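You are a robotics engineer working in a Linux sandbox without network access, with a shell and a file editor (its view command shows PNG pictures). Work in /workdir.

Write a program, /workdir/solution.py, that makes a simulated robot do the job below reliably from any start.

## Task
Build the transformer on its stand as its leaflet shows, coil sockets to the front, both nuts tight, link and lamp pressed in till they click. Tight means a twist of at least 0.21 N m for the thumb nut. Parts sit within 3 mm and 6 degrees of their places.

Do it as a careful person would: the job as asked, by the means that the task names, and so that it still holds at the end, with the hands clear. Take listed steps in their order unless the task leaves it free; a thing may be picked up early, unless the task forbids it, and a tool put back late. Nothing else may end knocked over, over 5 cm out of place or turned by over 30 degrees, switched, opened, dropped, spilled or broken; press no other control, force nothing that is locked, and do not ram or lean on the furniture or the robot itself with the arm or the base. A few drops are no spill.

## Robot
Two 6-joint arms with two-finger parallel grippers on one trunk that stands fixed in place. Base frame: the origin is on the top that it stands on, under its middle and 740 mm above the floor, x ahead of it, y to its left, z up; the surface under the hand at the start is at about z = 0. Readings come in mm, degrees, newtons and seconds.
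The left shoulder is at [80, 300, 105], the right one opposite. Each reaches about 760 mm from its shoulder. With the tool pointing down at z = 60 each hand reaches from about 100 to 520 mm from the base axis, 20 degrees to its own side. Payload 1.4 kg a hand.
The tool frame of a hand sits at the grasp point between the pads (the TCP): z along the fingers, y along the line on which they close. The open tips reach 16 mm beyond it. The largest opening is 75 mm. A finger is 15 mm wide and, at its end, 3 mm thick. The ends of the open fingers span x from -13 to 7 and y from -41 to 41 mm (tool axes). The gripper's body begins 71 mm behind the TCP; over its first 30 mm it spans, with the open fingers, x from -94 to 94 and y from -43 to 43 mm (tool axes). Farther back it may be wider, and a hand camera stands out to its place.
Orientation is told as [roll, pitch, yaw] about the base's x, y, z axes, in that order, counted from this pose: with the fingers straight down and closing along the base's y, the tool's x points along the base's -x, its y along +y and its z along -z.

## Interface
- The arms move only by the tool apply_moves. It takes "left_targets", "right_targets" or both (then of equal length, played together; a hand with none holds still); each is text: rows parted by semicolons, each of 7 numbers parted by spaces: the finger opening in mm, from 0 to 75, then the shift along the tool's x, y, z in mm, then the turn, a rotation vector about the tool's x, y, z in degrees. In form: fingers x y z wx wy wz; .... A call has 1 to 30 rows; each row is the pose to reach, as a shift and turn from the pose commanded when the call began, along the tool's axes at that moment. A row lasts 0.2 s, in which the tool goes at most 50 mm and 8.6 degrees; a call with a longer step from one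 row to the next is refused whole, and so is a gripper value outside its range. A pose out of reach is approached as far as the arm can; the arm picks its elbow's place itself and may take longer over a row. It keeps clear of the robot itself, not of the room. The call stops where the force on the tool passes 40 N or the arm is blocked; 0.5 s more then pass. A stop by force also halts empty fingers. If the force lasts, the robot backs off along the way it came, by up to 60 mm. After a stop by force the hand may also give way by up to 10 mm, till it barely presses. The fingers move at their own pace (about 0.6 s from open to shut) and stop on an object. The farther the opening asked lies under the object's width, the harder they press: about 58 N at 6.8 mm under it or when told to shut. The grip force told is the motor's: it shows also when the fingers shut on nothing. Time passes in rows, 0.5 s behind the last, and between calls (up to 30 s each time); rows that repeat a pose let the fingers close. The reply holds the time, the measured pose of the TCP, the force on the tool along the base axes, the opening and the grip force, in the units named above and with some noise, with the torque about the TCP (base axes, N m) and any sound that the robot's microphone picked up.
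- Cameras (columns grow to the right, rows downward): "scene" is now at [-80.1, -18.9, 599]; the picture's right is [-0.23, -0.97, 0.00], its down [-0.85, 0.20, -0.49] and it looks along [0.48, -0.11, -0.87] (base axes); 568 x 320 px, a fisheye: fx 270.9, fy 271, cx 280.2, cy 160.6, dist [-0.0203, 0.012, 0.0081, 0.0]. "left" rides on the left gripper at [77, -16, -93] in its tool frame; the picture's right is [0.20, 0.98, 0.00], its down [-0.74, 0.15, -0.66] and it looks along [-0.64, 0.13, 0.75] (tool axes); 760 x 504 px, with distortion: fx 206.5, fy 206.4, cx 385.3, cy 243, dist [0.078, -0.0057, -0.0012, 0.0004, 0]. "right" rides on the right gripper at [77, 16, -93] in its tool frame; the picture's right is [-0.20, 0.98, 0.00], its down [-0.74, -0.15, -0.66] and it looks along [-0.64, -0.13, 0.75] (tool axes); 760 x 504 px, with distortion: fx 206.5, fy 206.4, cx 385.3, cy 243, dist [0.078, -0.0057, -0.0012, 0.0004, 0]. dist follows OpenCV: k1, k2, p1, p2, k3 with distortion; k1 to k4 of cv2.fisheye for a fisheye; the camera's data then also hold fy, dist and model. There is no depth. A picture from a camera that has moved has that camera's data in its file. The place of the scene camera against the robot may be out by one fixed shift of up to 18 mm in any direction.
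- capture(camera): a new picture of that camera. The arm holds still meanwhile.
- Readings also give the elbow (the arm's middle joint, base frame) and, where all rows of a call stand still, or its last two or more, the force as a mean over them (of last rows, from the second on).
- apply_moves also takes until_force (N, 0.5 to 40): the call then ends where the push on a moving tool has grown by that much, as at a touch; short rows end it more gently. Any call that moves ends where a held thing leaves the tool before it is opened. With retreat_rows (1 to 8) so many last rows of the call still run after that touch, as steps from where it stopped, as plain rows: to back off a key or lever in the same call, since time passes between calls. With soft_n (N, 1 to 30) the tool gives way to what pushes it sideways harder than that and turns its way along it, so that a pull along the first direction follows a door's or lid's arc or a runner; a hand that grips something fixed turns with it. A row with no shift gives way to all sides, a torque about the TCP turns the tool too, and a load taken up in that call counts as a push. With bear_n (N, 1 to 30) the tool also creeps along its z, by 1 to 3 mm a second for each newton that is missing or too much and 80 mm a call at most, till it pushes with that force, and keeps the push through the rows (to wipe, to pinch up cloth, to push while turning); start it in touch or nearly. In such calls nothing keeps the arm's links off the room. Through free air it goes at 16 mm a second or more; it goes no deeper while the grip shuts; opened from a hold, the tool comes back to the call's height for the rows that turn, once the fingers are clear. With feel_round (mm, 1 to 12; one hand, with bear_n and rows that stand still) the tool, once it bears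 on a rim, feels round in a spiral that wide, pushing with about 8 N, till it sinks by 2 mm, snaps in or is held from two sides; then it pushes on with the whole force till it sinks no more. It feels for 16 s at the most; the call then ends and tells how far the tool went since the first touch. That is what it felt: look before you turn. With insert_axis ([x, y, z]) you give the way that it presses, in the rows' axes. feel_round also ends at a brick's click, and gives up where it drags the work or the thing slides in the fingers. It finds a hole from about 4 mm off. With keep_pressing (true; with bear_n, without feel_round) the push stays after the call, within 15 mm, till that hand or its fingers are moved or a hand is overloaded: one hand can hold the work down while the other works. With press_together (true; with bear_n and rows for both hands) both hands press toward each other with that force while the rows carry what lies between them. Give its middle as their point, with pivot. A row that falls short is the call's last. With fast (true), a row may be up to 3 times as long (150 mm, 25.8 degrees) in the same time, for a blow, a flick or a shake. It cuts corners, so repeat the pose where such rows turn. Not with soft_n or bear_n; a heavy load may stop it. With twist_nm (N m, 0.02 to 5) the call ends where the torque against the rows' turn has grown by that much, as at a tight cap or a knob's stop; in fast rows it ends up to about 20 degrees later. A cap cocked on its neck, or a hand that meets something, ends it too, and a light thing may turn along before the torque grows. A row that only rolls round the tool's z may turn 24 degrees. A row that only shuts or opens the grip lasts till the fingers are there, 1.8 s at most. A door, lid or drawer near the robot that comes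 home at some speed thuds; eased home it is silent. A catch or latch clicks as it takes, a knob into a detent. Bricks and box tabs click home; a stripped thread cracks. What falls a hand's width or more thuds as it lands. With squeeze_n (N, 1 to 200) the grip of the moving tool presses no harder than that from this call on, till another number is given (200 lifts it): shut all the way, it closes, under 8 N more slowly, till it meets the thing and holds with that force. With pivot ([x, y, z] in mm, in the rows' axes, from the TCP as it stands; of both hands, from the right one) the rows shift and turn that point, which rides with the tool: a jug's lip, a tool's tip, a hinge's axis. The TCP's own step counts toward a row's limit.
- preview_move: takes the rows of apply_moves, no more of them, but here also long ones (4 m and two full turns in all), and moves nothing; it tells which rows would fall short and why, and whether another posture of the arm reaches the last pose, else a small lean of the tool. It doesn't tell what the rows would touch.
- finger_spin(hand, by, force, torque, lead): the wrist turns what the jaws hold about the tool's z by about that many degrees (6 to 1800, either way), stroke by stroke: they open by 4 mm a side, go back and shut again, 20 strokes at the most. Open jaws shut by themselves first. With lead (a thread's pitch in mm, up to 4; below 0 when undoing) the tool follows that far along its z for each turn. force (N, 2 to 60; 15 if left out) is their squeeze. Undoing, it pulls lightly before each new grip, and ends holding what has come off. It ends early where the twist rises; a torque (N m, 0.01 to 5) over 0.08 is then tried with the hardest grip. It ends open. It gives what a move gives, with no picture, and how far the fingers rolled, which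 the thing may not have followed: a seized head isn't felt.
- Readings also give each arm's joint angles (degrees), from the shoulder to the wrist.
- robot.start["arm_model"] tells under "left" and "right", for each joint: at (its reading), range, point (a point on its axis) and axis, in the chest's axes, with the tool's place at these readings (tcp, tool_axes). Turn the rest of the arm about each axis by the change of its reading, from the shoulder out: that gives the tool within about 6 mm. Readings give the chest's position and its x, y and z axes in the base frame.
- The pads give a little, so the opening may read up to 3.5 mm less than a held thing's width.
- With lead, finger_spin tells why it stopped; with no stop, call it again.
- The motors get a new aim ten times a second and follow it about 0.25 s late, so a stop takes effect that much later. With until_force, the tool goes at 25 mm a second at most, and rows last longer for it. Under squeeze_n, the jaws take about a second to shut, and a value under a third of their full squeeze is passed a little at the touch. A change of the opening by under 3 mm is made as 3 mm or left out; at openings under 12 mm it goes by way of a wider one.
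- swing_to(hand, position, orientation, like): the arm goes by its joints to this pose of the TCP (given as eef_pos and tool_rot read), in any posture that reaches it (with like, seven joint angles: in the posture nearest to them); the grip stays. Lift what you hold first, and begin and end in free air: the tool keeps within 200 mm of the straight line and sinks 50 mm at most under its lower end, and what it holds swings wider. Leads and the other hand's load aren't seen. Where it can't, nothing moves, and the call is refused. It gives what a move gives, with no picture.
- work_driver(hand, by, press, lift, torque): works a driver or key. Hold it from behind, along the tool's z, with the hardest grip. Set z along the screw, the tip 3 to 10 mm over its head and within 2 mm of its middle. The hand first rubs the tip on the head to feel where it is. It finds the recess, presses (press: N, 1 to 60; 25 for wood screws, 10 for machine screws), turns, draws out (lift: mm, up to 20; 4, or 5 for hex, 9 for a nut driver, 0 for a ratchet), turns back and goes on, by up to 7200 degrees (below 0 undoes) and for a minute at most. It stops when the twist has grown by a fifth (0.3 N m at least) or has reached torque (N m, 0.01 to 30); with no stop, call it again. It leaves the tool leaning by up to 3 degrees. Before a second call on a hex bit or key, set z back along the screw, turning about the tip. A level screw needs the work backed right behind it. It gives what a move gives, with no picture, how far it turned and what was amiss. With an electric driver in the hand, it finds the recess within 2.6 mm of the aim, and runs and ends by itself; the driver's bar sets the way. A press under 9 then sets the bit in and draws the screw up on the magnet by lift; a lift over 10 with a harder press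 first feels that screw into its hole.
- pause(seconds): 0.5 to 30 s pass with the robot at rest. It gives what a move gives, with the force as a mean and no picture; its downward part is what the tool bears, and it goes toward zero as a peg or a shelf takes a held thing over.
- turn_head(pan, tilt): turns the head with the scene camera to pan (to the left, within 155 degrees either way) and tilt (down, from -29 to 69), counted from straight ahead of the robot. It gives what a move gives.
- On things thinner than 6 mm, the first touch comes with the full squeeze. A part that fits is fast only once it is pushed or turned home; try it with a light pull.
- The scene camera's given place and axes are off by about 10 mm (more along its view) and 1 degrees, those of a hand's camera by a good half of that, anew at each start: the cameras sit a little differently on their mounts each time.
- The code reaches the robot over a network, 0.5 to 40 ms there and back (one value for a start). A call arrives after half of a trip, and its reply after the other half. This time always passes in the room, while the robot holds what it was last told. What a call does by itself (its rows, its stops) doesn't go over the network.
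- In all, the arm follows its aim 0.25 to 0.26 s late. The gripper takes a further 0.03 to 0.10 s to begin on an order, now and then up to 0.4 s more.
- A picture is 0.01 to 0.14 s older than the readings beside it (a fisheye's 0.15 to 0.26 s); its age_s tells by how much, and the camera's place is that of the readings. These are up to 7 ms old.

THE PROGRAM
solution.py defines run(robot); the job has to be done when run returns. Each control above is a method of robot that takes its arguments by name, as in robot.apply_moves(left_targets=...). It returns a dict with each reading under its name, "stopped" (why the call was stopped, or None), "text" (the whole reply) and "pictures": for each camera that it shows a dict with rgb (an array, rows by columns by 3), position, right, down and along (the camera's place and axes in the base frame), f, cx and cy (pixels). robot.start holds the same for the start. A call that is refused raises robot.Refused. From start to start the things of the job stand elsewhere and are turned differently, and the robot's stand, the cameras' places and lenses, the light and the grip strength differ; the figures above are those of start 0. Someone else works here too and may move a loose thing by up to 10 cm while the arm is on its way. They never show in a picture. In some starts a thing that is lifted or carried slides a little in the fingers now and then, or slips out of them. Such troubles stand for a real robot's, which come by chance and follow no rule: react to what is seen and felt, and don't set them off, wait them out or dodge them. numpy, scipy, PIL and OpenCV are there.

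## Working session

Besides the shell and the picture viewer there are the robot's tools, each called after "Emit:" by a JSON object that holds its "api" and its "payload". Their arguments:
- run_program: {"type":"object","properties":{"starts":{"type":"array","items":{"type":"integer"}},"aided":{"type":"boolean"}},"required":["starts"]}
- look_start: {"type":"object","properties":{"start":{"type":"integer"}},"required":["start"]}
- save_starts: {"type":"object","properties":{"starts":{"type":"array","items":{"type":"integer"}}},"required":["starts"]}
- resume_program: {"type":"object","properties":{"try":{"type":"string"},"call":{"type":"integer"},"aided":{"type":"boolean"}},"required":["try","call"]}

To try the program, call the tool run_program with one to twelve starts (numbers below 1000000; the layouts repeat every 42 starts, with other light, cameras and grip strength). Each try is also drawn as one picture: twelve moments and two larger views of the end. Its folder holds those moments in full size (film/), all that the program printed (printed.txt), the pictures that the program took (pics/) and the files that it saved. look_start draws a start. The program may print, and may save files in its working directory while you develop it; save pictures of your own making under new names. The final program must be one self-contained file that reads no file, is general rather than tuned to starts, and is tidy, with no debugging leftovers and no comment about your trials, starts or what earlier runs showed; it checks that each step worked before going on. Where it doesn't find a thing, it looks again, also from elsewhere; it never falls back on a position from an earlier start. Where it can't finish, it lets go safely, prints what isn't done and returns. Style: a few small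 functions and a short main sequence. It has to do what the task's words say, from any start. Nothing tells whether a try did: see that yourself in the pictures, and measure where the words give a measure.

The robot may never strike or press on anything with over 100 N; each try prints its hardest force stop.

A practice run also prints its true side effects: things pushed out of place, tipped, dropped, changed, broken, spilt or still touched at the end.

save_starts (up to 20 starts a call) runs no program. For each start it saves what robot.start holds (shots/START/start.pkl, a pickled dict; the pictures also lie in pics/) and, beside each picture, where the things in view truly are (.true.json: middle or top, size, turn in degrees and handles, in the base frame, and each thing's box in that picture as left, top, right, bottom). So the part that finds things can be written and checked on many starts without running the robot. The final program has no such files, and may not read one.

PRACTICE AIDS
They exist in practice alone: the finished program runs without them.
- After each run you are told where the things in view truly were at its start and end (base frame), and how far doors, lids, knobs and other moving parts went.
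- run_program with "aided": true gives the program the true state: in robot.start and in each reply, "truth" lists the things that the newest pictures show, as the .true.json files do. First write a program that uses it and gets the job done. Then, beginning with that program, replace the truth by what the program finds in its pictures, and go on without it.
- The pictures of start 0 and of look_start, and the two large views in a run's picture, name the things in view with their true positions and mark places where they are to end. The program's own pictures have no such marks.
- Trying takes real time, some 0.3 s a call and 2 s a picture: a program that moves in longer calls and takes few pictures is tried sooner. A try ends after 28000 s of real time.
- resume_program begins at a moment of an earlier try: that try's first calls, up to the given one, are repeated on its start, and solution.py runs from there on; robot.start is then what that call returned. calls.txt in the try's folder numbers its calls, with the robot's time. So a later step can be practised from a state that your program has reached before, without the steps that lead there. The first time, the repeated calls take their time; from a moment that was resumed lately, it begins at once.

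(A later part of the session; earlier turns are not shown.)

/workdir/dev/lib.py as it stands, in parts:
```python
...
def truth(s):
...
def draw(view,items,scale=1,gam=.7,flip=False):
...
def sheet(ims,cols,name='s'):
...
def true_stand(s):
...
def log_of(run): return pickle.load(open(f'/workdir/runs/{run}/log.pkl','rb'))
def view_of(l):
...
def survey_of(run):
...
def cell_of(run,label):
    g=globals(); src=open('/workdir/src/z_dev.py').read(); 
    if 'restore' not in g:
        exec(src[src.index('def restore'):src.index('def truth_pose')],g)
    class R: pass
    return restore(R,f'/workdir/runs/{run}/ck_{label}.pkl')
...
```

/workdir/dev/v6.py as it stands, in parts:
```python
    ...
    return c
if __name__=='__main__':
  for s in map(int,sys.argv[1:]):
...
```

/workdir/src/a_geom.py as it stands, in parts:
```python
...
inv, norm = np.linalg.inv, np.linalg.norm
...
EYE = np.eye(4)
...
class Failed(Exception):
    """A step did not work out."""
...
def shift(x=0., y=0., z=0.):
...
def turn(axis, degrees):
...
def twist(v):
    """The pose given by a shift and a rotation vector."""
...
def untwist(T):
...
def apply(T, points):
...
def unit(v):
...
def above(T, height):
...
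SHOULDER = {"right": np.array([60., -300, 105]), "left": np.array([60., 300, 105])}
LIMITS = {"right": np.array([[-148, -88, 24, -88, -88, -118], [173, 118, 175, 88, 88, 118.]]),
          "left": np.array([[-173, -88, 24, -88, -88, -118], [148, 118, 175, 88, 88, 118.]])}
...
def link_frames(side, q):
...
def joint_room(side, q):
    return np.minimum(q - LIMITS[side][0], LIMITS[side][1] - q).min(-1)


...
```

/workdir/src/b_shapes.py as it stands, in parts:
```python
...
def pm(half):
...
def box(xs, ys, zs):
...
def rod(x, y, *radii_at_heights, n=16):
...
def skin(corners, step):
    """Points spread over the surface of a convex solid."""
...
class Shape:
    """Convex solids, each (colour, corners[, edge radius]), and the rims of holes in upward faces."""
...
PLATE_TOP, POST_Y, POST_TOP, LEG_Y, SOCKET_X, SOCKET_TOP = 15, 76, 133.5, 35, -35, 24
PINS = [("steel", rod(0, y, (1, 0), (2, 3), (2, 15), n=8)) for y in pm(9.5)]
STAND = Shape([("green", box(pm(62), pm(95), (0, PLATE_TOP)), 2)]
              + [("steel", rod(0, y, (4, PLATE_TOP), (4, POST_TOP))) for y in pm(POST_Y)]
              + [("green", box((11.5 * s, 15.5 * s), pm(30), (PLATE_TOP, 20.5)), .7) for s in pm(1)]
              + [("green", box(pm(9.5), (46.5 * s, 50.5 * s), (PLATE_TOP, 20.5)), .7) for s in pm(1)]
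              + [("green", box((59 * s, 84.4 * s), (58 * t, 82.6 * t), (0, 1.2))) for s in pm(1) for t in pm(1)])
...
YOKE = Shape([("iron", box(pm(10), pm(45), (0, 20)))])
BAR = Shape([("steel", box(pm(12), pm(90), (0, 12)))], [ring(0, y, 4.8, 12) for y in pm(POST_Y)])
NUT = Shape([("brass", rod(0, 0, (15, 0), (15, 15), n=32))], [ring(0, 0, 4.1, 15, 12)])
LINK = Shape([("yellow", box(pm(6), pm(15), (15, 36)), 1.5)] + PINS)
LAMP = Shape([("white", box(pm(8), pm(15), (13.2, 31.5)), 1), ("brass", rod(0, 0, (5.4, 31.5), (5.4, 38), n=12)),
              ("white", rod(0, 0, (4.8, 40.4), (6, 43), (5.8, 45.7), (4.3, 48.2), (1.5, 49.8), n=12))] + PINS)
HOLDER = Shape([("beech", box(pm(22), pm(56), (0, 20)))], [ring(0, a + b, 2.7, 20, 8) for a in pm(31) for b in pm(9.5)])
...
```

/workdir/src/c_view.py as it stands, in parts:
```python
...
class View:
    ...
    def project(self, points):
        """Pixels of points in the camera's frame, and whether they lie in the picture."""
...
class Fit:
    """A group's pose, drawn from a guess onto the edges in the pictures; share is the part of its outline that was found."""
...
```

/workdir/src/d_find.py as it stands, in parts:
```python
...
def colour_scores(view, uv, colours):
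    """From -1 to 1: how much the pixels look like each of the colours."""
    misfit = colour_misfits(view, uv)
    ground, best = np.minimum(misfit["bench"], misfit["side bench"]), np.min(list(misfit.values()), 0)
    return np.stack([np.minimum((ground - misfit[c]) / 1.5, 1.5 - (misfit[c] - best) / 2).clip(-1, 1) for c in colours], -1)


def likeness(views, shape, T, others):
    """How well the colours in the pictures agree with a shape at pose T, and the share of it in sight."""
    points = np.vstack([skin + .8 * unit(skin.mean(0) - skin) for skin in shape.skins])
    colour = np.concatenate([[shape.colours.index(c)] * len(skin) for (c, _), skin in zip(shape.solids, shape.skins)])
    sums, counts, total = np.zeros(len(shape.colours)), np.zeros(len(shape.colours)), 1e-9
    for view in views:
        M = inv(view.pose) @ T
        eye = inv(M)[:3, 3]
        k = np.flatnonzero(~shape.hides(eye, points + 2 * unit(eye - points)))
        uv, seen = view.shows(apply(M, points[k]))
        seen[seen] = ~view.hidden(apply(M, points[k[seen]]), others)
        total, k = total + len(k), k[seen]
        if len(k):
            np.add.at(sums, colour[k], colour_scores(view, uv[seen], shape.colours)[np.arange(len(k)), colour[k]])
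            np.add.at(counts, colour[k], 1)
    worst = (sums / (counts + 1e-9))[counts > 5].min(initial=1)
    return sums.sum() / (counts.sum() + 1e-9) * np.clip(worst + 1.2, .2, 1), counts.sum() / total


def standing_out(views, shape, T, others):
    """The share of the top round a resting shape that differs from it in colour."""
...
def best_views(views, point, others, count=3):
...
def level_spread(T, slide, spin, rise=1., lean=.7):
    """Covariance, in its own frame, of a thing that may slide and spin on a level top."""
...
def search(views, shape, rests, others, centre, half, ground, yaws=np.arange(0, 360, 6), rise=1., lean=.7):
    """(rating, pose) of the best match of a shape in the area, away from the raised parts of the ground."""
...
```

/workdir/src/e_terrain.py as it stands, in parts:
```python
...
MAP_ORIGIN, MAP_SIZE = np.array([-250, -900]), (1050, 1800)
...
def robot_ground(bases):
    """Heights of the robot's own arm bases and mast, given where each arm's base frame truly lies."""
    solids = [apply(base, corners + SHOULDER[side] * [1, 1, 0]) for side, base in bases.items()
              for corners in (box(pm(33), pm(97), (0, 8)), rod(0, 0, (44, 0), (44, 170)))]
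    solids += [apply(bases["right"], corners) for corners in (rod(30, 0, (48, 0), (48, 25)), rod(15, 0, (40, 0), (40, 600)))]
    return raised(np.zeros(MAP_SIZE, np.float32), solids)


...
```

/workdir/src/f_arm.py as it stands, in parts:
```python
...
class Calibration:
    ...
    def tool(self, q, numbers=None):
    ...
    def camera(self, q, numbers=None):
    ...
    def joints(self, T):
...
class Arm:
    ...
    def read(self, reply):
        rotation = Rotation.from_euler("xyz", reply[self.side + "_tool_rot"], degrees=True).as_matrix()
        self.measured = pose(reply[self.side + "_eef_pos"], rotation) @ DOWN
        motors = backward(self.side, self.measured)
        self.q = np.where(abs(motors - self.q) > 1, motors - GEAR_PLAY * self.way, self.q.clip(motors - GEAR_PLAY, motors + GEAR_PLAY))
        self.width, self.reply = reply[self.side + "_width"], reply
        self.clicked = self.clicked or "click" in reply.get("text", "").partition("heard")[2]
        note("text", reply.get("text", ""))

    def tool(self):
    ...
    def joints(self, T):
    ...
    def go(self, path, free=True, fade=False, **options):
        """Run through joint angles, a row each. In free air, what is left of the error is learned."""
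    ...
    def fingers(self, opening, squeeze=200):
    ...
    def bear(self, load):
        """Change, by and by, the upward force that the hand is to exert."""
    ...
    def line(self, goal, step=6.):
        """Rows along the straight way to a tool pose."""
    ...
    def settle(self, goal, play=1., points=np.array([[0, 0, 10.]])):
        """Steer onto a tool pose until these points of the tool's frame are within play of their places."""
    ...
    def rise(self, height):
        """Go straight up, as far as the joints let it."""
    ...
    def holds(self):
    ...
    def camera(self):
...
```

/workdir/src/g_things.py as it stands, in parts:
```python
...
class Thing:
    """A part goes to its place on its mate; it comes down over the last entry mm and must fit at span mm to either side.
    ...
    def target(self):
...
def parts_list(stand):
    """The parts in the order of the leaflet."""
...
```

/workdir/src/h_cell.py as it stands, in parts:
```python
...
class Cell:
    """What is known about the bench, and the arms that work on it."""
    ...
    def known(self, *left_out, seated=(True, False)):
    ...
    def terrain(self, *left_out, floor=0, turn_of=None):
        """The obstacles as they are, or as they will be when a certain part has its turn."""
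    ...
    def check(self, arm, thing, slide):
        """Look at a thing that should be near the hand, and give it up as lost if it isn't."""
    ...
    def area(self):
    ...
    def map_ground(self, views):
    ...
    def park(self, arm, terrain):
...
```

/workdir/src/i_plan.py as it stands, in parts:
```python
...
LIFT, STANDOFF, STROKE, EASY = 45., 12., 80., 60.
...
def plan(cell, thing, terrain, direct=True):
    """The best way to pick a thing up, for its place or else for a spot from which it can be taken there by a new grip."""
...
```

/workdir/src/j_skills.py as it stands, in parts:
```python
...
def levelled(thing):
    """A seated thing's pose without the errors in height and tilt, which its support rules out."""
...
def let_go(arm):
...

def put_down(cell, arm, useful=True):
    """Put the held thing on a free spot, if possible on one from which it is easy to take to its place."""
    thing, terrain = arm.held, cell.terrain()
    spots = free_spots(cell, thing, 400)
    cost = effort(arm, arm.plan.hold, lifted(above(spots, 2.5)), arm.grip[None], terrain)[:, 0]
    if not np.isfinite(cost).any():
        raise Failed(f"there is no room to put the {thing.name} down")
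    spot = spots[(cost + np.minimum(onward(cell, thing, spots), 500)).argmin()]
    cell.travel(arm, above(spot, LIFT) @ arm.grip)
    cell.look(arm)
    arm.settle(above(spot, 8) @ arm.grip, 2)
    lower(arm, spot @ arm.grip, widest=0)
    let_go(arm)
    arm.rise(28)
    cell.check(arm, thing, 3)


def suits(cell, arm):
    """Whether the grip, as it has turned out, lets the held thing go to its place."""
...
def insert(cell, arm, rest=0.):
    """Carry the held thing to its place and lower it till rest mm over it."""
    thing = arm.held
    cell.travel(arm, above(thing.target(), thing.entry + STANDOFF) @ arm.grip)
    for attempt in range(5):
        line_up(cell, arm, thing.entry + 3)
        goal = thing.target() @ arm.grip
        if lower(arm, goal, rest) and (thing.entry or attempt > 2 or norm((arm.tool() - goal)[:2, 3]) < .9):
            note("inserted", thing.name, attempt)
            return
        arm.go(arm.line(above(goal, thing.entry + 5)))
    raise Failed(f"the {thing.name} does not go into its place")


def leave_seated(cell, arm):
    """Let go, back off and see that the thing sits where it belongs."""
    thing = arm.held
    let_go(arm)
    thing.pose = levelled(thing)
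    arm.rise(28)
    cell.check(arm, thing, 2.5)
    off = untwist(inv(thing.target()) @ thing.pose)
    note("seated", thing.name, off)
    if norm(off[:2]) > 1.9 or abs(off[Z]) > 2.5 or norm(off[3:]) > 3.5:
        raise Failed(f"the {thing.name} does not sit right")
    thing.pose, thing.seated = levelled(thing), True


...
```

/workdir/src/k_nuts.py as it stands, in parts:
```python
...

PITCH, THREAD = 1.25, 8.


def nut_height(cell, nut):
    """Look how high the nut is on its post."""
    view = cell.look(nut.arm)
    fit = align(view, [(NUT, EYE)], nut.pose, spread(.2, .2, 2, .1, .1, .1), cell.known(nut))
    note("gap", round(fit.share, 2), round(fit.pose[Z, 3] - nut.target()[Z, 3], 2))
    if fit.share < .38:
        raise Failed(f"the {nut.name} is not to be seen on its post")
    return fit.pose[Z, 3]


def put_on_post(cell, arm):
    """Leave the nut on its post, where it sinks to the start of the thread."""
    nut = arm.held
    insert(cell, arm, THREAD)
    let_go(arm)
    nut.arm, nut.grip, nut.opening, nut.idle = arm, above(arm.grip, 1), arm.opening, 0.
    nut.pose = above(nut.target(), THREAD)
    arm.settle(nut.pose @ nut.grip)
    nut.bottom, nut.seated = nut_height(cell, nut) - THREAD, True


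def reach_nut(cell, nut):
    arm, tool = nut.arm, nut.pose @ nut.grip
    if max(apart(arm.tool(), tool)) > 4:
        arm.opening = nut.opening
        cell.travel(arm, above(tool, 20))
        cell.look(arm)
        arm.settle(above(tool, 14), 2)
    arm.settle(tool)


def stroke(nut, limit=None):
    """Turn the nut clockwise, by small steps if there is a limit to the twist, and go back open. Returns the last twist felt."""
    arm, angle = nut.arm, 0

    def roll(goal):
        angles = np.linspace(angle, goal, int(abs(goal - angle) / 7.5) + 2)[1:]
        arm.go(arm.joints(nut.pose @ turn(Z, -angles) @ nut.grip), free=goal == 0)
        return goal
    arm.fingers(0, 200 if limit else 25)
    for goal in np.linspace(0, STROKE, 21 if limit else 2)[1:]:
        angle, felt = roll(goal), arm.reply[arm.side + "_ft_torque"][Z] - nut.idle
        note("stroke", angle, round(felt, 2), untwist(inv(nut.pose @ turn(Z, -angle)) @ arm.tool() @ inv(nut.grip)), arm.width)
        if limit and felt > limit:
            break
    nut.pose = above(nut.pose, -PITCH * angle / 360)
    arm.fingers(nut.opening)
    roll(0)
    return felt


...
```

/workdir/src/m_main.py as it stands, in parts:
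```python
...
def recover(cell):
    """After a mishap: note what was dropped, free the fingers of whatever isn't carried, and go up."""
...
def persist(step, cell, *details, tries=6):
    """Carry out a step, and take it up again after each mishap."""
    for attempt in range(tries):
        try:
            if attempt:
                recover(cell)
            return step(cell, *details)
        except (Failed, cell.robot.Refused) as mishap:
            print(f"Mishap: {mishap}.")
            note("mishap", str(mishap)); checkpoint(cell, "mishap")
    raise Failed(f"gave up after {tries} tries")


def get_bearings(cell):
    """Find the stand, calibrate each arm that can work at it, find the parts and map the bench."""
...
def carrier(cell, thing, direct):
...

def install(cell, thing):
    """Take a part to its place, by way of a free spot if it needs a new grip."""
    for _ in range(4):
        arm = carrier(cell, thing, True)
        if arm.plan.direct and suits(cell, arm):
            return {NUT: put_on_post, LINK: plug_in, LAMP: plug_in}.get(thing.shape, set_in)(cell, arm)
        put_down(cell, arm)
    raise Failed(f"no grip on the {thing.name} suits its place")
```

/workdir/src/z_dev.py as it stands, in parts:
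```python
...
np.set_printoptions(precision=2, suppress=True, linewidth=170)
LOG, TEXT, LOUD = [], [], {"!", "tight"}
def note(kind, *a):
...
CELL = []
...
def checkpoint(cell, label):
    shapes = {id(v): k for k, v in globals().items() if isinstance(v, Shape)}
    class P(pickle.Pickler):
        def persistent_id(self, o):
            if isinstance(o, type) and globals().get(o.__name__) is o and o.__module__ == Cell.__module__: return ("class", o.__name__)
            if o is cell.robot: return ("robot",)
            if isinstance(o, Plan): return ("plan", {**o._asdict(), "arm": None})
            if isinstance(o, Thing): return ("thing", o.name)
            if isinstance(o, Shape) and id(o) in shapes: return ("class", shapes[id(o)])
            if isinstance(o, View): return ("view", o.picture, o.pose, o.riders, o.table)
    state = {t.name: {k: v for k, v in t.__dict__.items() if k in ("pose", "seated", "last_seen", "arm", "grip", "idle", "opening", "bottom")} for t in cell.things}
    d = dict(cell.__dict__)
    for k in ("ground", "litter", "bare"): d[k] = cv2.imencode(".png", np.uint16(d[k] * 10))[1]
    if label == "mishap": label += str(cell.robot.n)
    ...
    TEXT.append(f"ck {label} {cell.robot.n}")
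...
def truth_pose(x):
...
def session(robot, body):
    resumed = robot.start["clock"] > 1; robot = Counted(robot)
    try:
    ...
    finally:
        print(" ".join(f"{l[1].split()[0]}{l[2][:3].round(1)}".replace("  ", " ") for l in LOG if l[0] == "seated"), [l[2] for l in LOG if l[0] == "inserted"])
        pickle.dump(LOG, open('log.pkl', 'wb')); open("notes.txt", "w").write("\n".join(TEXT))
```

```bash
cd /workdir; cat > dev/ed.py <<'E'
def sub(f,a,b):
    f='/workdir/src/'+f; s=open(f).read(); assert s.count(a)==1,(f,s.count(a),a); open(f,'w').write(s.replace(a,b))
def between(f,a,b,new):
    f='/workdir/src/'+f; s=open(f).read(); i=s.index(a); j=s.index(b,i) if b else len(s); open(f,'w').write(s[:i]+new+s[j:])
E
python - <<'E'
exec(open('/workdir/dev/ed.py').read())
sub('a_geom.py','''    return np.minimum(q - LIMITS[side][0], LIMITS[side][1] - q).min(-1)
''','''    """Degrees left before a joint meets its stop or the forearm meets the mast."""
    mast, heading = MAST - SHOULDER[side][:2], np.radians(q[..., 0])
    reach = 20 + 264 * np.sin(np.radians(q[..., 1])) + np.hypot(245, 60) * np.sin(np.radians(q[..., 1] + q[..., 2] - 13.8))
    along, across = mast[X] * np.cos(heading) + mast[Y] * np.sin(heading), mast[Y] * np.cos(heading) - mast[X] * np.sin(heading)
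    gap = np.hypot(across, along - np.clip(along, 0, reach))
    return np.minimum(np.minimum(q - LIMITS[side][0], LIMITS[side][1] - q).min(-1), (gap - 70) / 3)
''')
sub('a_geom.py','''LIMITS = {"right"''','''MAST = np.array([15., 0])
LIMITS = {"right"''')
sub('e_terrain.py','rod(15, 0, (40, 0), (40, 600))','rod(*MAST, (40, 0), (40, 600))')
sub('f_arm.py','"click" in reply','"snap" in reply')
between('j_skills.py','def leave_seated',None,'''def leave_seated(cell, arm, play):
    """Let go, back off and see that the thing sits within play of its place."""
    thing = arm.held
    let_go(arm)
    thing.pose = levelled(thing)
    arm.rise(28)
    cell.check(arm, thing, 2.5)
    off = untwist(inv(thing.target()) @ thing.pose)
    note("seated", thing.name, off)
    if norm(off[:2]) > play or abs(off[Z]) > play + 1 or norm(off[3:]) > 3.5:
        raise Failed(f"the {thing.name} does not sit right")
    thing.pose, thing.seated = levelled(thing), True


def set_in(cell, arm):
    """Parts that are guided into their places can't be far out; one that is only laid on has to be seen to be close."""
    insert(cell, arm)
    leave_seated(cell, arm, 2 if arm.held.entry else 1.4)


def plug_in(cell, arm):
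    """Set the pins into their sockets, and press harder and harder till they click."""
    plug, arm.clicked = arm.held, False
    insert(cell, arm, plug.entry - 6)
    arm.lever = apply(inv(arm.grip), np.array([[0, 0, plug.entry]]))[0]
    arm.go(arm.line(plug.target() @ arm.grip, 3), free=False)
    for force in range(6, 37, 3):
        arm.bear(-force)
        note("press", force, untwist(inv(plug.target()) @ arm.tool() @ inv(arm.grip)), arm.reply[arm.side + "_contact_force"])
        if arm.clicked:
            return leave_seated(cell, arm, 3)
    raise Failed(f"the {plug.name} does not click")
''')
sub('j_skills.py','''    raise Failed(f"the {thing.name} does not go into its place")''','''    arm.plan = arm.plan._replace(direct=False)
    raise Failed(f"the {thing.name} does not go into its place")''')
sub('j_skills.py','def put_down(cell, arm, useful=True):','def put_down(cell, arm):')
between('k_nuts.py','PITCH, THREAD','def nut_height','''PITCH, THREAD = 1.25, 8.
FACET, ACROSS_FACETS = 45, 27.5
SNUG, TIGHT = .12, .45


''')
between('k_nuts.py','    nut.arm, nut.grip, nut.opening','def reach_nut','''    nut.arm, nut.grip, nut.idle, nut.angle = arm, above(arm.grip, 1), .09, 0.
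    nut.pose = above(nut.target(), THREAD)
    arm.settle(nut.pose @ nut.grip)
    nut.bottom, nut.seated = nut_height(cell, nut) - THREAD, True


''')
sub('k_nuts.py','arm.opening = nut.opening','arm.opening = nut.holds[0].opening')
between('k_nuts.py','def stroke',None,'''def roll(nut, angle, free=True):
    """Turn the hand about the post till it is so many degrees clockwise of its grip. Returns the twist that it feels."""
    arm = nut.arm
    now = -untwist(inv(nut.pose) @ arm.fix @ arm.model.tool(arm.aim) @ inv(nut.grip))[5]
    arm.go(arm.joints(nut.pose @ turn(Z, -np.linspace(now, angle, int(abs(angle - now) / 7) + 2)[1:]) @ nut.grip), free)
    note("stroke", angle, round(arm.reply[arm.side + "_ft_torque"][Z] - nut.idle, 2), untwist(inv(nut.pose @ turn(Z, -angle)) @ arm.tool() @ inv(nut.grip)), arm.width, free)
    return arm.reply[arm.side + "_ft_torque"][Z] - nut.idle


def release(nut, turned):
    nut.pose = above(nut.pose, -PITCH * turned / 360)
    nut.arm.fingers(nut.holds[0].opening)


def spin(nut):
    """A quick stroke with a light grip. Returns the twist at its end."""
    nut.arm.fingers(0, 25)
    felt = roll(nut, STROKE, free=False)
    release(nut, STROKE)
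    roll(nut, 0)
    return felt


def run_down(cell, nut, clearance=.7):
    """Spin the nut down to just over the bar, which one nut alone would lever off the yoke."""
    fall = PITCH * STROKE / 360
    reach_nut(cell, nut)
    for _ in range(6):
        gap = nut_height(cell, nut) - nut.bottom
        nut.pose, last = above(nut.target(), gap), gap < 2.2
        for _ in range(min(12, round((gap - clearance) / fall) - (0 if last else 3))):
            if spin(nut) > .08 and last:
                break
        if last:
            return nut.arm.rise(20)
    raise Failed(f"the {nut.name} does not run down its post")


def grip_facets(nut):
    """Shut the fingers hard where the knurl is narrowest, since elsewhere they roll off it."""
    for _ in range(7):
        roll(nut, nut.angle)
        nut.arm.fingers(0)
        if nut.arm.width < ACROSS_FACETS:
            return
        release(nut, 0)
        nut.angle = (nut.angle + FACET / 7) % FACET
    nut.arm.fingers(0)


def tighten(cell, nut, limit):
    """Turn the nut in small steps till it takes that twist. Returns the degrees that it gave."""
    step, total = 3 if limit > SNUG else 6, 0
    reach_nut(cell, nut)
    while total < 720:
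        grip_facets(nut)
        for angle in np.arange(nut.angle + step, STROKE, step):
            felt = roll(nut, angle, free=False)
            if felt > limit:
                break
        release(nut, angle - nut.angle)
        total, nut.angle = total + angle - nut.angle, angle % FACET
        if felt > limit:
            nut.arm.rise(20)
            note("tight", nut.name, limit, round(total), round(felt, 2))
            return total
    raise Failed(f"the {nut.name} does not get tight")
''')
between('m_main.py','def install',None,'''def install(cell, thing):
    """Take a part to its place, by way of a free spot if it needs a new grip."""
    for _ in range(4):
        arm = carrier(cell, thing, True)
        if arm.plan.direct and suits(cell, arm):
            return {NUT: put_on_post, LINK: plug_in, LAMP: plug_in}.get(thing.shape, set_in)(cell, arm)
        put_down(cell, arm)
    raise Failed(f"no grip on the {thing.name} suits its place")


def clamp(cell, nuts):
    """Tighten the nuts in turn till neither gives any more."""
    for nut in nuts:
        persist(tighten, cell, nut, SNUG)
    for _ in range(5):
        if max(persist(tighten, cell, nut, TIGHT) for nut in nuts) < 10:
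            return
    raise Failed("the nuts keep giving")


def withdraw(cell):
    """Put down whatever is still held, and take the hands clear."""
    recover(cell)
    for arm in cell.arms.values():
        if arm.held:
            put_down(cell, arm)
    for arm in cell.arms.values():
        cell.park(arm, cell.terrain())
''')
sub('m_main.py','''    raise Failed(f"gave up after {tries} tries")''','''            reason = mishap
    raise Failed(reason)''')
sub('z_dev.py','"idle", "opening", "bottom")','"idle", "angle", "bottom")')
sub('z_dev.py','{"!", "tight"}','{"!"}')
sub('z_dev.py','''[l[2] for l in LOG if l[0] == "inserted"])''','''[l[2] for l in LOG if l[0] == "inserted"], *[f"{l[3]}/{l[4]}" for l in LOG if l[0] == "tight"])''')
E
cat > dev/x1.py <<'E'
def report(cell):
    tr = [truth_pose(x) for x in cell.robot.start.get("truth", []) + cell.robot.seen]; S = cell.stand.pose
    ys = np.array([-70, -120, -170, -270]); W = S @ inv(shift(335.5 if S[0, 3] > 305 else 285.5, ys[abs(ys - S[1, 3]).argmin()]))
    out = []
    for t in cell.things[1:]:
        d = [norm((apply(W @ p[1], t.shape.middle[None]) - apply(t.pose, t.shape.middle[None]))) for p in tr if p and p[0] in t.name.split() and t.pose is not None]
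        f = [l for l in LOG if l[0] == "find" and l[1] == t.name]
        if len(f) > 2 or not d or min(d) > 4: out.append(f"{t.name.split()[0]} {f[-1][2]}x{len(f)}" + (" BAD" if not d or min(d) > 4 else ""))
    print(", ".join(out))
def body(robot, cell):
    if not cell:
        robot.seen = []; cap = robot._r.capture
        def capture(**k):
            robot.n += 1; r = cap(**k); robot.seen += r.get("truth", []); return r
        robot.capture = capture
        cell = Cell(robot); CELL.append(cell); get_bearings(cell); report(cell); checkpoint(cell, "survey")
    if not cell.parts[0].seated:
        for thing in cell.parts[4:5] + cell.parts[7:]: persist(bring_within_reach, cell, thing)
    for thing in cell.parts:
        if thing.name == "link" and not hasattr(cell, "tight"):
            clamp(cell, cell.parts[6:4:-1])
            cell.tight = 1; checkpoint(cell, "tight")
        if thing.seated: continue
        persist(install, cell, thing, tries=4)
        if thing.shape is NUT: persist(run_down, cell, thing)
        checkpoint(cell, thing.name.split()[0])
    persist(withdraw, cell)
    print("DONE")
def run(robot): session(robot, body)
E
dev/mk.sh dev/x1.py
cat > dev/y6.py <<'E'
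exec(open('/workdir/dev/lib.py').read())
q=np.array([-85.91,42.96,74.75,57,-44.76,97.48]); print(joint_room('left',q), norm(link_frames('left',q)[3][:2,3]-SHOULDER['left'][:2]), 20 + 264 * np.sin(np.radians(q[..., 1])) + np.hypot(245, 60) * np.sin(np.radians(q[..., 1] + q[..., 2] - 13.8)))
ims=[]
for r in sys.argv[1:]:
    c=cell_of(r,'survey'); L=log_of(r); V=[]
    for l in L:
        if l[0]=='find': break
        if l[0]=='look' and l[8]:
            v=view_of(l); v.pose=c.arms[l[1]].model.camera(l[5]); V.append(v)
    old={t.name:t.pose for t in c.things}
    for t in c.things[1:]: t.pose=None
    c.map_ground(V); im=np.dstack([c.ground.clip(0,60)*4,c.litter*200,c.bare*90]).astype(np.uint8); out=[]
    for t in c.things[1:]:
        rt,T=search(V,t.shape,t.rests[:2 if t.shape is LINK else 1],c.known(),*c.area(),c.ground)
        out.append(f"{t.name[:4]} {rt:.2f} {-1 if T is None else norm(T[:3,3]-old[t.name][:3,3]):.0f}")
        if rt>.15: t.pose=T
        if t.pose is not None: cv2.polylines(im,[cv2.convexHull(np.int32(apply(t.pose,t.shape.corners)[:,1::-1]-MAP_ORIGIN[::-1]))],True,(255,255,255),2)
    print(r,*out,sep=' | ')
    ims.append(cv2.resize(im[::-1,::-1][50:800,350:1650],None,fx=.4,fy=.4,interpolation=cv2.INTER_AREA))
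sheet(ims,3)
E
export OMP_NUM_THREADS=1 OPENBLAS_NUM_THREADS=1; python dev/y6.py 018_start{9,7,40,5,36,11}
```

```text
-1.2391989386726152 444.71408198894306 444.7556416290867
018_start9 | hold 0.47 1 | core 0.58 0 | red  0.51 0 | blue 0.76 0 | yoke 0.46 0 | clam 0.26 211 | left 0.53 0 | righ 0.69 0 | link 0.22 0 | lamp 0.20 0
018_start7 | hold 0.57 0 | core 0.66 0 | red  0.57 0 | blue 0.67 0 | yoke 0.45 0 | clam 0.08 205 | left 0.54 0 | righ 0.64 0 | link 0.43 0 | lamp 0.24 1
018_start40 | hold 0.38 0 | core 0.16 7 | red  0.57 0 | blue 0.53 0 | yoke 0.50 0 | clam 0.38 330 | left 0.52 439 | righ 0.54 439 | link 0.79 0 | lamp 0.39 0
018_start5 | hold 0.35 0 | core 0.42 1 | red  0.70 0 | blue 0.76 0 | yoke 0.52 0 | clam 0.13 2 | left 0.52 0 | righ 0.44 0 | link 0.85 0 | lamp 0.19 2
018_start36 | hold 0.36 0 | core 0.64 0 | red  0.53 0 | blue 0.65 0 | yoke 0.66 0 | clam 0.44 0 | left 0.63 0 | righ 0.53 0 | link 0.77 1 | lamp 0.31 0
018_start11 | hold 0.29 1 | core 0.42 0 | red  0.53 0 | blue 0.72 0 | yoke 0.78 0 | clam 0.29 0 | left 0.54 0 | righ 0.58 0 | link 0.72 1 | lamp 0.43 0
```

View /workdir/pics/s.png

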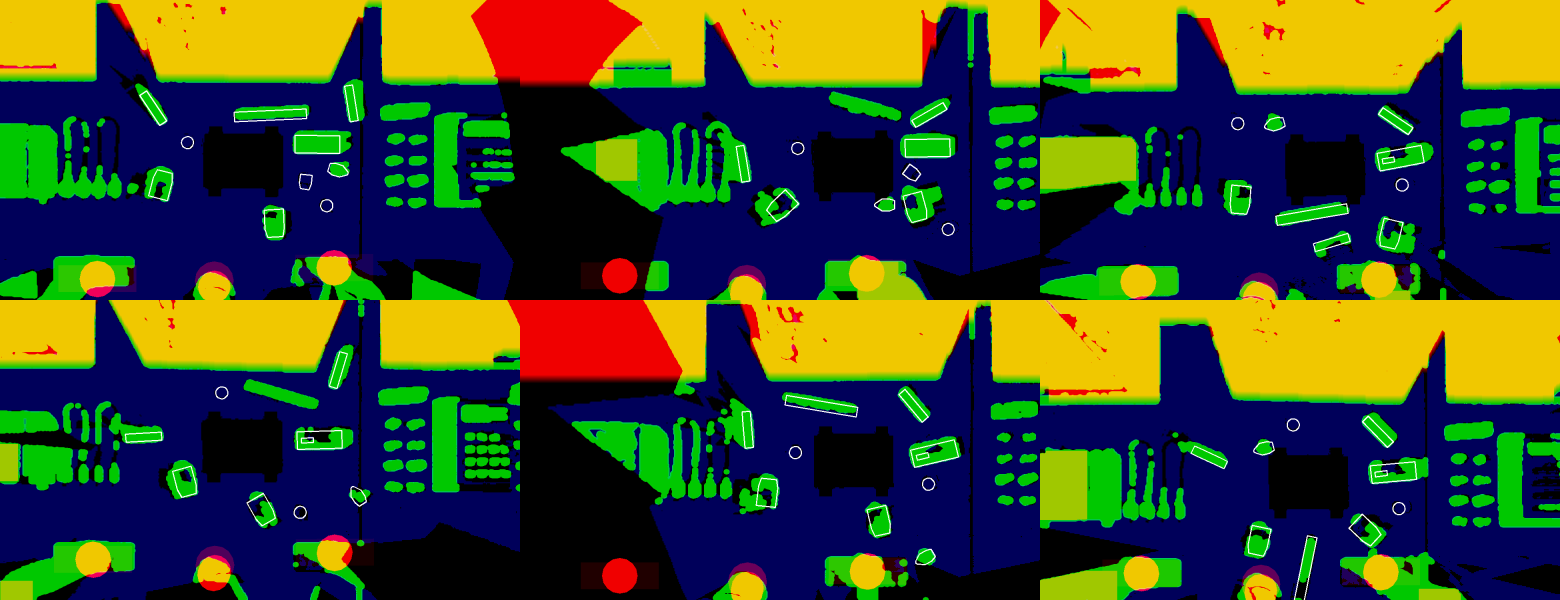

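```bash
cd /workdir; cat > dev/y7.py <<'E'
exec(open('/workdir/dev/lib.py').read())
ims=[]; name=sys.argv[1]
for r in sys.argv[2:]:
    c=cell_of(r,'survey'); L=log_of(r); V=[]
    for l in L:
        if l[0]=='find': break
        if l[0]=='look' and l[8]:
            v=view_of(l); v.pose=c.arms[l[1]].model.camera(l[5]); V.append(v)
    t=[t for t in c.things if name in t.name.split()][0]; t.pose=None; c.map_ground(V)
    rt,T=search(V,t.shape,t.rests[:1],c.known(),*c.area(),c.ground)
    near=best_views(V,apply(T,t.shape.middle[None])[0],c.known()); f=Fit(near,[(t.shape,EYE)],T,T,level_spread(T,3,3),c.known())
    print(r,round(rt,2),'share',round(f.share,2),'like',np.round(likeness(near,t.shape,T,c.known()),2),[round(likeness([v],t.shape,T,c.known())[0],2) for v in near],'out',round(standing_out(near,t.shape,T,c.known()),2))
    for v in near:
        uv=v.project(apply(inv(v.pose)@T,t.shape.middle[None]))[0][0].astype(int); h=int(t.shape.reach*.9)+20
        im=np.pad(draw(v,[(t.shape,T)],gam=1) if 0 else v.picture['rgb'],((h,h),(h,h),(0,0)))[uv[1]:uv[1]+2*h,uv[0]:uv[0]+2*h]
        ims.append(cv2.resize(im,(240,240)))
sheet(ims,6)
E
export OMP_NUM_THREADS=1 OPENBLAS_NUM_THREADS=1; python dev/y7.py bar 018_start{9,7,40,5,36,11}
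```

```text
018_start9 0.26 share 0.67 like [0.46 0.89] [np.float64(0.41), np.float64(0.61), np.float64(0.33)] out 0.91
018_start7 0.08 share 0.32 like [0.27 0.98] [np.float64(0.24), np.float64(0.24), np.float64(0.31)] out 0.97
018_start40 0.38 share 0.81 like [0.56 0.92] [np.float64(0.57), np.float64(0.75), np.float64(0.31)] out 1.0
018_start5 0.13 share 0.6 like [0.31 0.97] [np.float64(0.43), np.float64(0.14), np.float64(0.37)] out 0.84
018_start36 0.44 share 0.77 like [0.57 0.89] [np.float64(0.83), np.float64(0.66), np.float64(0.36)] out 1.0
018_start11 0.29 share 0.7 like [0.43 0.89] [np.float64(0.26), np.float64(0.33), np.float64(0.69)] out 0.98
```

View /workdir/pics/s.png

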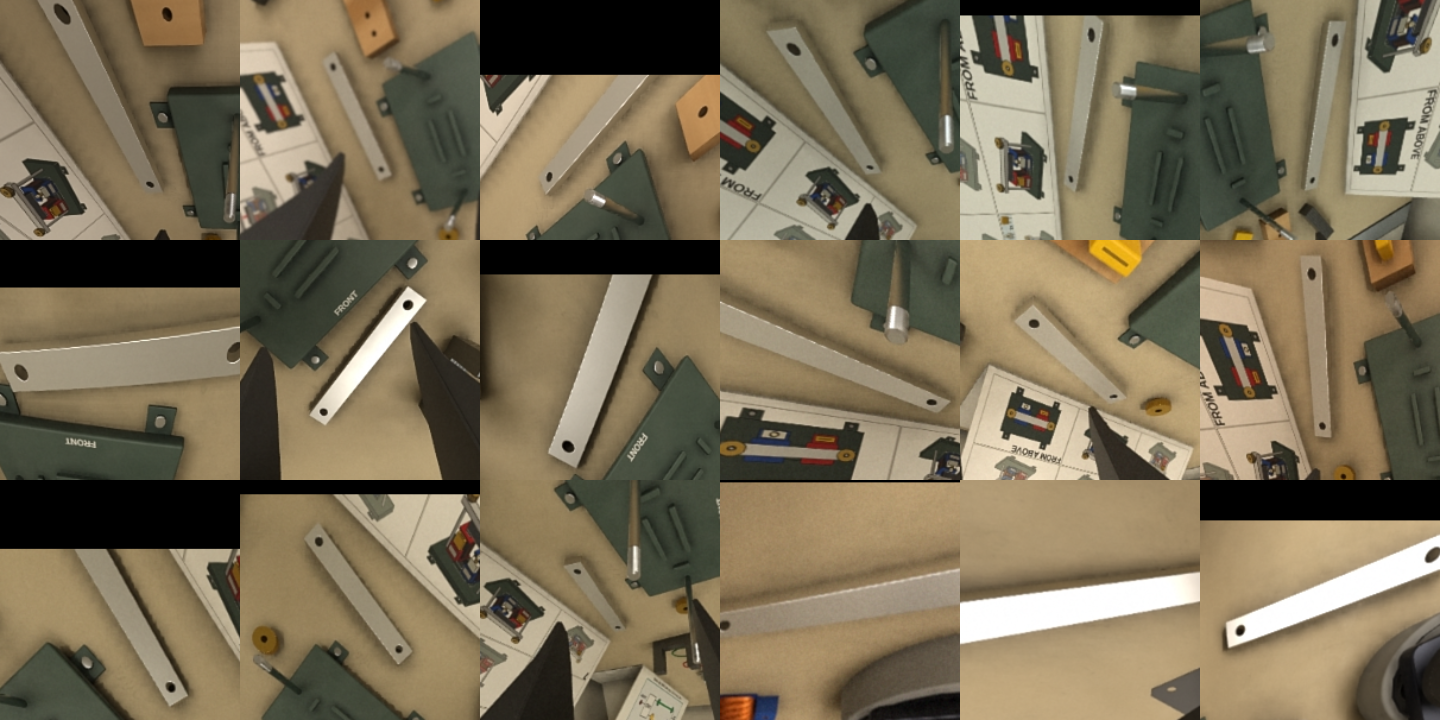

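```bash
cd /workdir; python - <<'E'
exec(open('/workdir/dev/ed.py').read())
sub('b_shapes.py','BAR = Shape([("steel", box(pm(12), pm(90), (0, 12)))],','BAR = Shape([("steel", box(pm(12), pm(90), (10, 12))), (MIRROR, box(pm(12), pm(90), (0, 10)))],')
sub('b_shapes.py','PINS = [("steel",','MIRROR = None\nPINS = [(MIRROR,')
sub('d_find.py','''    return np.stack([np.minimum((ground - misfit[c]) / 1.5, 1.5 - (misfit[c] - best) / 2).clip(-1, 1) for c in colours], -1)''',
'''    return np.stack([0 * best if c is MIRROR else np.minimum((ground - misfit[c]) / 1.5, 1.5 - (misfit[c] - best) / 2).clip(-1, 1)
                     for c in colours], -1)''')
sub('d_find.py','''    points = np.vstack([skin + .8 * unit(skin.mean(0) - skin) for skin in shape.skins])
    colour = np.concatenate([[shape.colours.index(c)] * len(skin) for (c, _), skin in zip(shape.solids, shape.skins)])
''','''    painted = [(shape.colours.index(c), skin) for (c, _), skin in zip(shape.solids, shape.skins) if c is not MIRROR]
    points = np.vstack([skin + .8 * unit(skin.mean(0) - skin) for _, skin in painted])
    colour = np.concatenate([[c] * len(skin) for c, skin in painted])
''')
E
ls runs | tr '\n' ' '; cat > dev/y8.py <<'E'
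exec(open('/workdir/dev/lib.py').read())
import os
class R: pass
def survey(r):
    s=int(r.split('start')[1]); L=log_of(r)
    if any(l[0]=='end' for l in L):
        V,S,tr,end=survey_of(r); c=Cell.__new__(Cell); c.stand,c.holder=Thing('stand',STAND),Thing('holder',HOLDER); c.parts=PARTS; c.things=[c.stand,c.holder]+PARTS
        c.stand.pose,c.stand.seated=S,True; W=S@inv(true_stand(s))
        class A: pass
        c.arms={}
        for side in('left','right'):
            a=A(); a.model=A(); a.model.numbers=0; a.model.base=lambda n,W=W:W; c.arms[side]=a
    else:
        c=cell_of(r,'survey'); V=[]; S=c.stand.pose; W=S@inv(true_stand(s)); tr=[(k,W@T) for k,T in truth(s%42)]
        for l in L:
            if l[0]=='find': break
            if l[0]=='look' and l[8]:
                v=view_of(l); v.pose=c.arms[l[1]].model.camera(l[5]); V.append(v)
    for t in c.things[1:]: t.pose=None
    return c,V,tr
PARTS=parts_list(Thing('stand',STAND))
if __name__=='__main__':
  for r in sys.argv[1:]:
    r=os.path.basename(r)
    try: c,V,tr=survey(r)
    except Exception as e: print(r,'skip',repr(e)[:50]); continue
    c.map_ground(V); out=[]
    for t in c.things[1:]:
        rt,T=search(V,t.shape,t.rests[:2 if t.shape is LINK else 1],c.known(),*c.area(),c.ground)
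        d=[norm(apply(T,t.shape.middle[None])-apply(P,t.shape.middle[None])) for k,P in tr if k in t.name.split() and T is not None]
        out.append(f"{t.name[:4]} {rt:.2f} {'?' if not d else ' ' if min(d)<3 else f'BAD{min(d):.0f}'}")
        if rt>.15: t.pose=T
    print(r,*out,sep='|',flush=True)
E
export OMP_NUM_THREADS=1 OPENBLAS_NUM_THREADS=1; python dev/y8.py runs/018* > /tmp/a & python dev/y8.py runs/01[23]* runs/00[89]* >/tmp/b; wait; cat /tmp/a /tmp/b
```

```text
002_start1 005_start0 006_start24 007_start24 008_start1 008_start11 008_start16 009_start18 009_start21 009_start31 009_start36 009_start5 009_start6 010_start1 010_start3 010_start36 010_start5 011_start3 012_start3 013_start3 014_start36 015_start36 016_start36 017_start11 017_start36 017_start40 017_start5 017_start7 017_start9 018_start11 018_start36 018_start40 018_start5 018_start7 018_start9 019_start11 018_start11|hold 0.29  |core 0.42  |red  0.53  |blue 0.72  |yoke 0.78  |clam 0.45  |left 0.54  |righ 0.58  |link 0.72  |lamp 0.39  
018_start36|hold 0.36 ?|core 0.64  |red  0.53  |blue 0.65  |yoke 0.66  |clam 0.60  |left 0.63  |righ 0.53  |link 0.77  |lamp 0.29  
018_start40|hold 0.38  |core 0.16 BAD8|red  0.57  |blue 0.53  |yoke 0.50  |clam 0.50  |left 0.52  |righ 0.54  |link 0.79  |lamp 0.40  
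018_start5|hold 0.35  |core 0.42  |red  0.70  |blue 0.76  |yoke 0.52  |clam 0.24  |left 0.52  |righ 0.44  |link 0.85  |lamp 0.18  
018_start7|hold 0.57  |core 0.66  |red  0.57  |blue 0.67  |yoke 0.45  |clam 0.45  |left 0.54  |righ 0.64  |link 0.66  |lamp 0.23  
018_start9|hold 0.47  |core 0.58  |red  0.51  |blue 0.76  |yoke 0.46  |clam 0.42  |left 0.53  |righ 0.69  |link 0.62  |lamp 0.19  
012_start3 skip FileNotFoundError(2, 'No such file or directory')
013_start3 skip FileNotFoundError(2, 'No such file or directory')
008_start1|hold 0.38 ?|core 0.47  |red  0.44  |blue 0.53  |yoke 0.60  |clam 0.42  |left 0.58  |righ 0.49  |link 0.76  |lamp 0.28  
008_start11|hold 0.40  |core 0.34  |red  0.62  |blue 0.65  |yoke 0.62  |clam 0.32 BAD10|left 0.56  |righ 0.52  |link 0.78  |lamp 0.25  
008_start16|hold 0.55  |core 0.63  |red  0.56  |blue 0.59  |yoke 0.63  |clam 0.54  |left 0.49  |righ 0.52  |link 0.51  |lamp 0.29  
009_start18|hold 0.41  |core 0.23 BAD6|red  0.47  |blue 0.30  |yoke 0.29 BAD470|clam 0.50  |left 0.36 BAD429|righ 0.22  |link 0.54  |lamp 0.32  
009_start21|hold 0.45  |core 0.07 BAD508|red  0.61  |blue 0.62  |yoke 0.66  |clam 0.60  |left 0.51  |righ 0.54  |link 0.71  |lamp 0.26  
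009_start31|hold 0.45  |core 0.63  |red  0.52  |blue 0.60  |yoke 0.62  |clam 0.58  |left 0.59  |righ 0.49  |link 0.82  |lamp 0.22  
009_start36|hold 0.36 ?|core 0.53  |red  0.48  |blue 0.64  |yoke 0.76  |clam 0.57  |left 0.63  |righ 0.70  |link 0.77  |lamp 0.09  
009_start5|hold 0.35  |core 0.41  |red  0.61  |blue 0.74  |yoke 0.62  |clam 0.44  |left 0.57  |righ 0.52  |link 0.11 BAD4|lamp 0.11  
009_start6|hold 0.33  |core 0.24  |red  0.39 ?|blue 0.35  |yoke 0.76  |clam 0.48  |left 0.33 BAD6|righ 0.05 BAD12|link 0.74  |lamp 0.10 BAD314
```

```bash
cd /workdir; ls; ls src dev runs | head -120; wc -l src/*; cat dev/mk.sh; cat dev/x1.py
```

```text
__pycache__
dev
pics
runs
shots
solution.py
src
start0
dev:
ba.py
ba24b.pkl
cal24.pkl
colours.pkl
e2.py
ed.py
exp_arm.py
fake.py
geo.py
kin.py
lib.py
m1.py
mk.sh
models.py
o1.txt
o2.txt
old
resume.txt
sheet.py
stands.pkl
u1.py
u10.py
u11.py
u12.py
u2.py
u3.py
u4.py
u5.py
u6.py
u7.py
u8.py
u9.py
v1.py
v2.py
v3.py
v4.py
v5.py
v6.py
v7.py
v8.py
v9.py
vis.py
w1.py
w2.py
w3.py
w4.py
x1.py
x2.py
x3.py
x4.py
x5.py
x6.py
x_aided.py
x_survey.py
y1.py
y2.py
y3.py
y4.py
y5.py
y6.py
y7.py
y8.py
zoom.py

runs:
002_start1
005_start0
006_start24
007_start24
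008_start1
008_start11
008_start16
009_start18
009_start21
009_start31
009_start36
009_start5
009_start6
010_start1
010_start3
010_start36
010_start5
011_start3
012_start3
013_start3
014_start36
015_start36
016_start36
017_start11
017_start36
017_start40
017_start5
017_start7
017_start9
018_start11
018_start36
018_start40
018_start5
018_start7
018_start9
019_start11

src:
a_geom.py
b_shapes.py
c_view.py
d_find.py
e_terrain.py
f_arm.py
g_things.py
h_cell.py
i_plan.py
j_skills.py
k_nuts.py
m_main.py
z_dev.py
  136 src/a_geom.py
  124 src/b_shapes.py
  154 src/c_view.py
  210 src/d_find.py
   70 src/e_terrain.py
  249 src/f_arm.py
   56 src/g_things.py
  163 src/h_cell.py
   82 src/i_plan.py
  152 src/j_skills.py
  107 src/k_nuts.py
   89 src/m_main.py
   83 src/z_dev.py
 1675 total
#!/bin/bash
cat /workdir/src/[a-z]_*.py "$@" > /workdir/solution.py && python -m py_compile /workdir/solution.py
def report(cell):
    tr = [truth_pose(x) for x in cell.robot.start.get("truth", []) + cell.robot.seen]; S = cell.stand.pose
    ys = np.array([-70, -120, -170, -270]); W = S @ inv(shift(335.5 if S[0, 3] > 305 else 285.5, ys[abs(ys - S[1, 3]).argmin()]))
    out = []
    for t in cell.things[1:]:
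        d = [norm((apply(W @ p[1], t.shape.middle[None]) - apply(t.pose, t.shape.middle[None]))) for p in tr if p and p[0] in t.name.split() and t.pose is not None]
        f = [l for l in LOG if l[0] == "find" and l[1] == t.name]
        if len(f) > 2 or not d or min(d) > 4: out.append(f"{t.name.split()[0]} {f[-1][2]}x{len(f)}" + (" BAD" if not d or min(d) > 4 else ""))
    print(", ".join(out))
def body(robot, cell):
    if not cell:
        robot.seen = []; cap = robot._r.capture
        def capture(**k):
            robot.n += 1; r = cap(**k); robot.seen += r.get("truth", []); return r
        robot.capture = capture
        cell = Cell(robot); CELL.append(cell); get_bearings(cell); report(cell); checkpoint(cell, "survey")
    if not cell.parts[0].seated:
        for thing in cell.parts[4:5] + cell.parts[7:]: persist(bring_within_reach, cell, thing)
    for thing in cell.parts:
        if thing.name == "link" and not hasattr(cell, "tight"):
            clamp(cell, cell.parts[6:4:-1])
            cell.tight = 1; checkpoint(cell, "tight")
        if thing.seated: continue
        persist(install, cell, thing, tries=4)
        if thing.shape is NUT: persist(run_down, cell, thing)
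        checkpoint(cell, thing.name.split()[0])
    persist(withdraw, cell)
    print("DONE")
def run(robot): session(robot, body)
```

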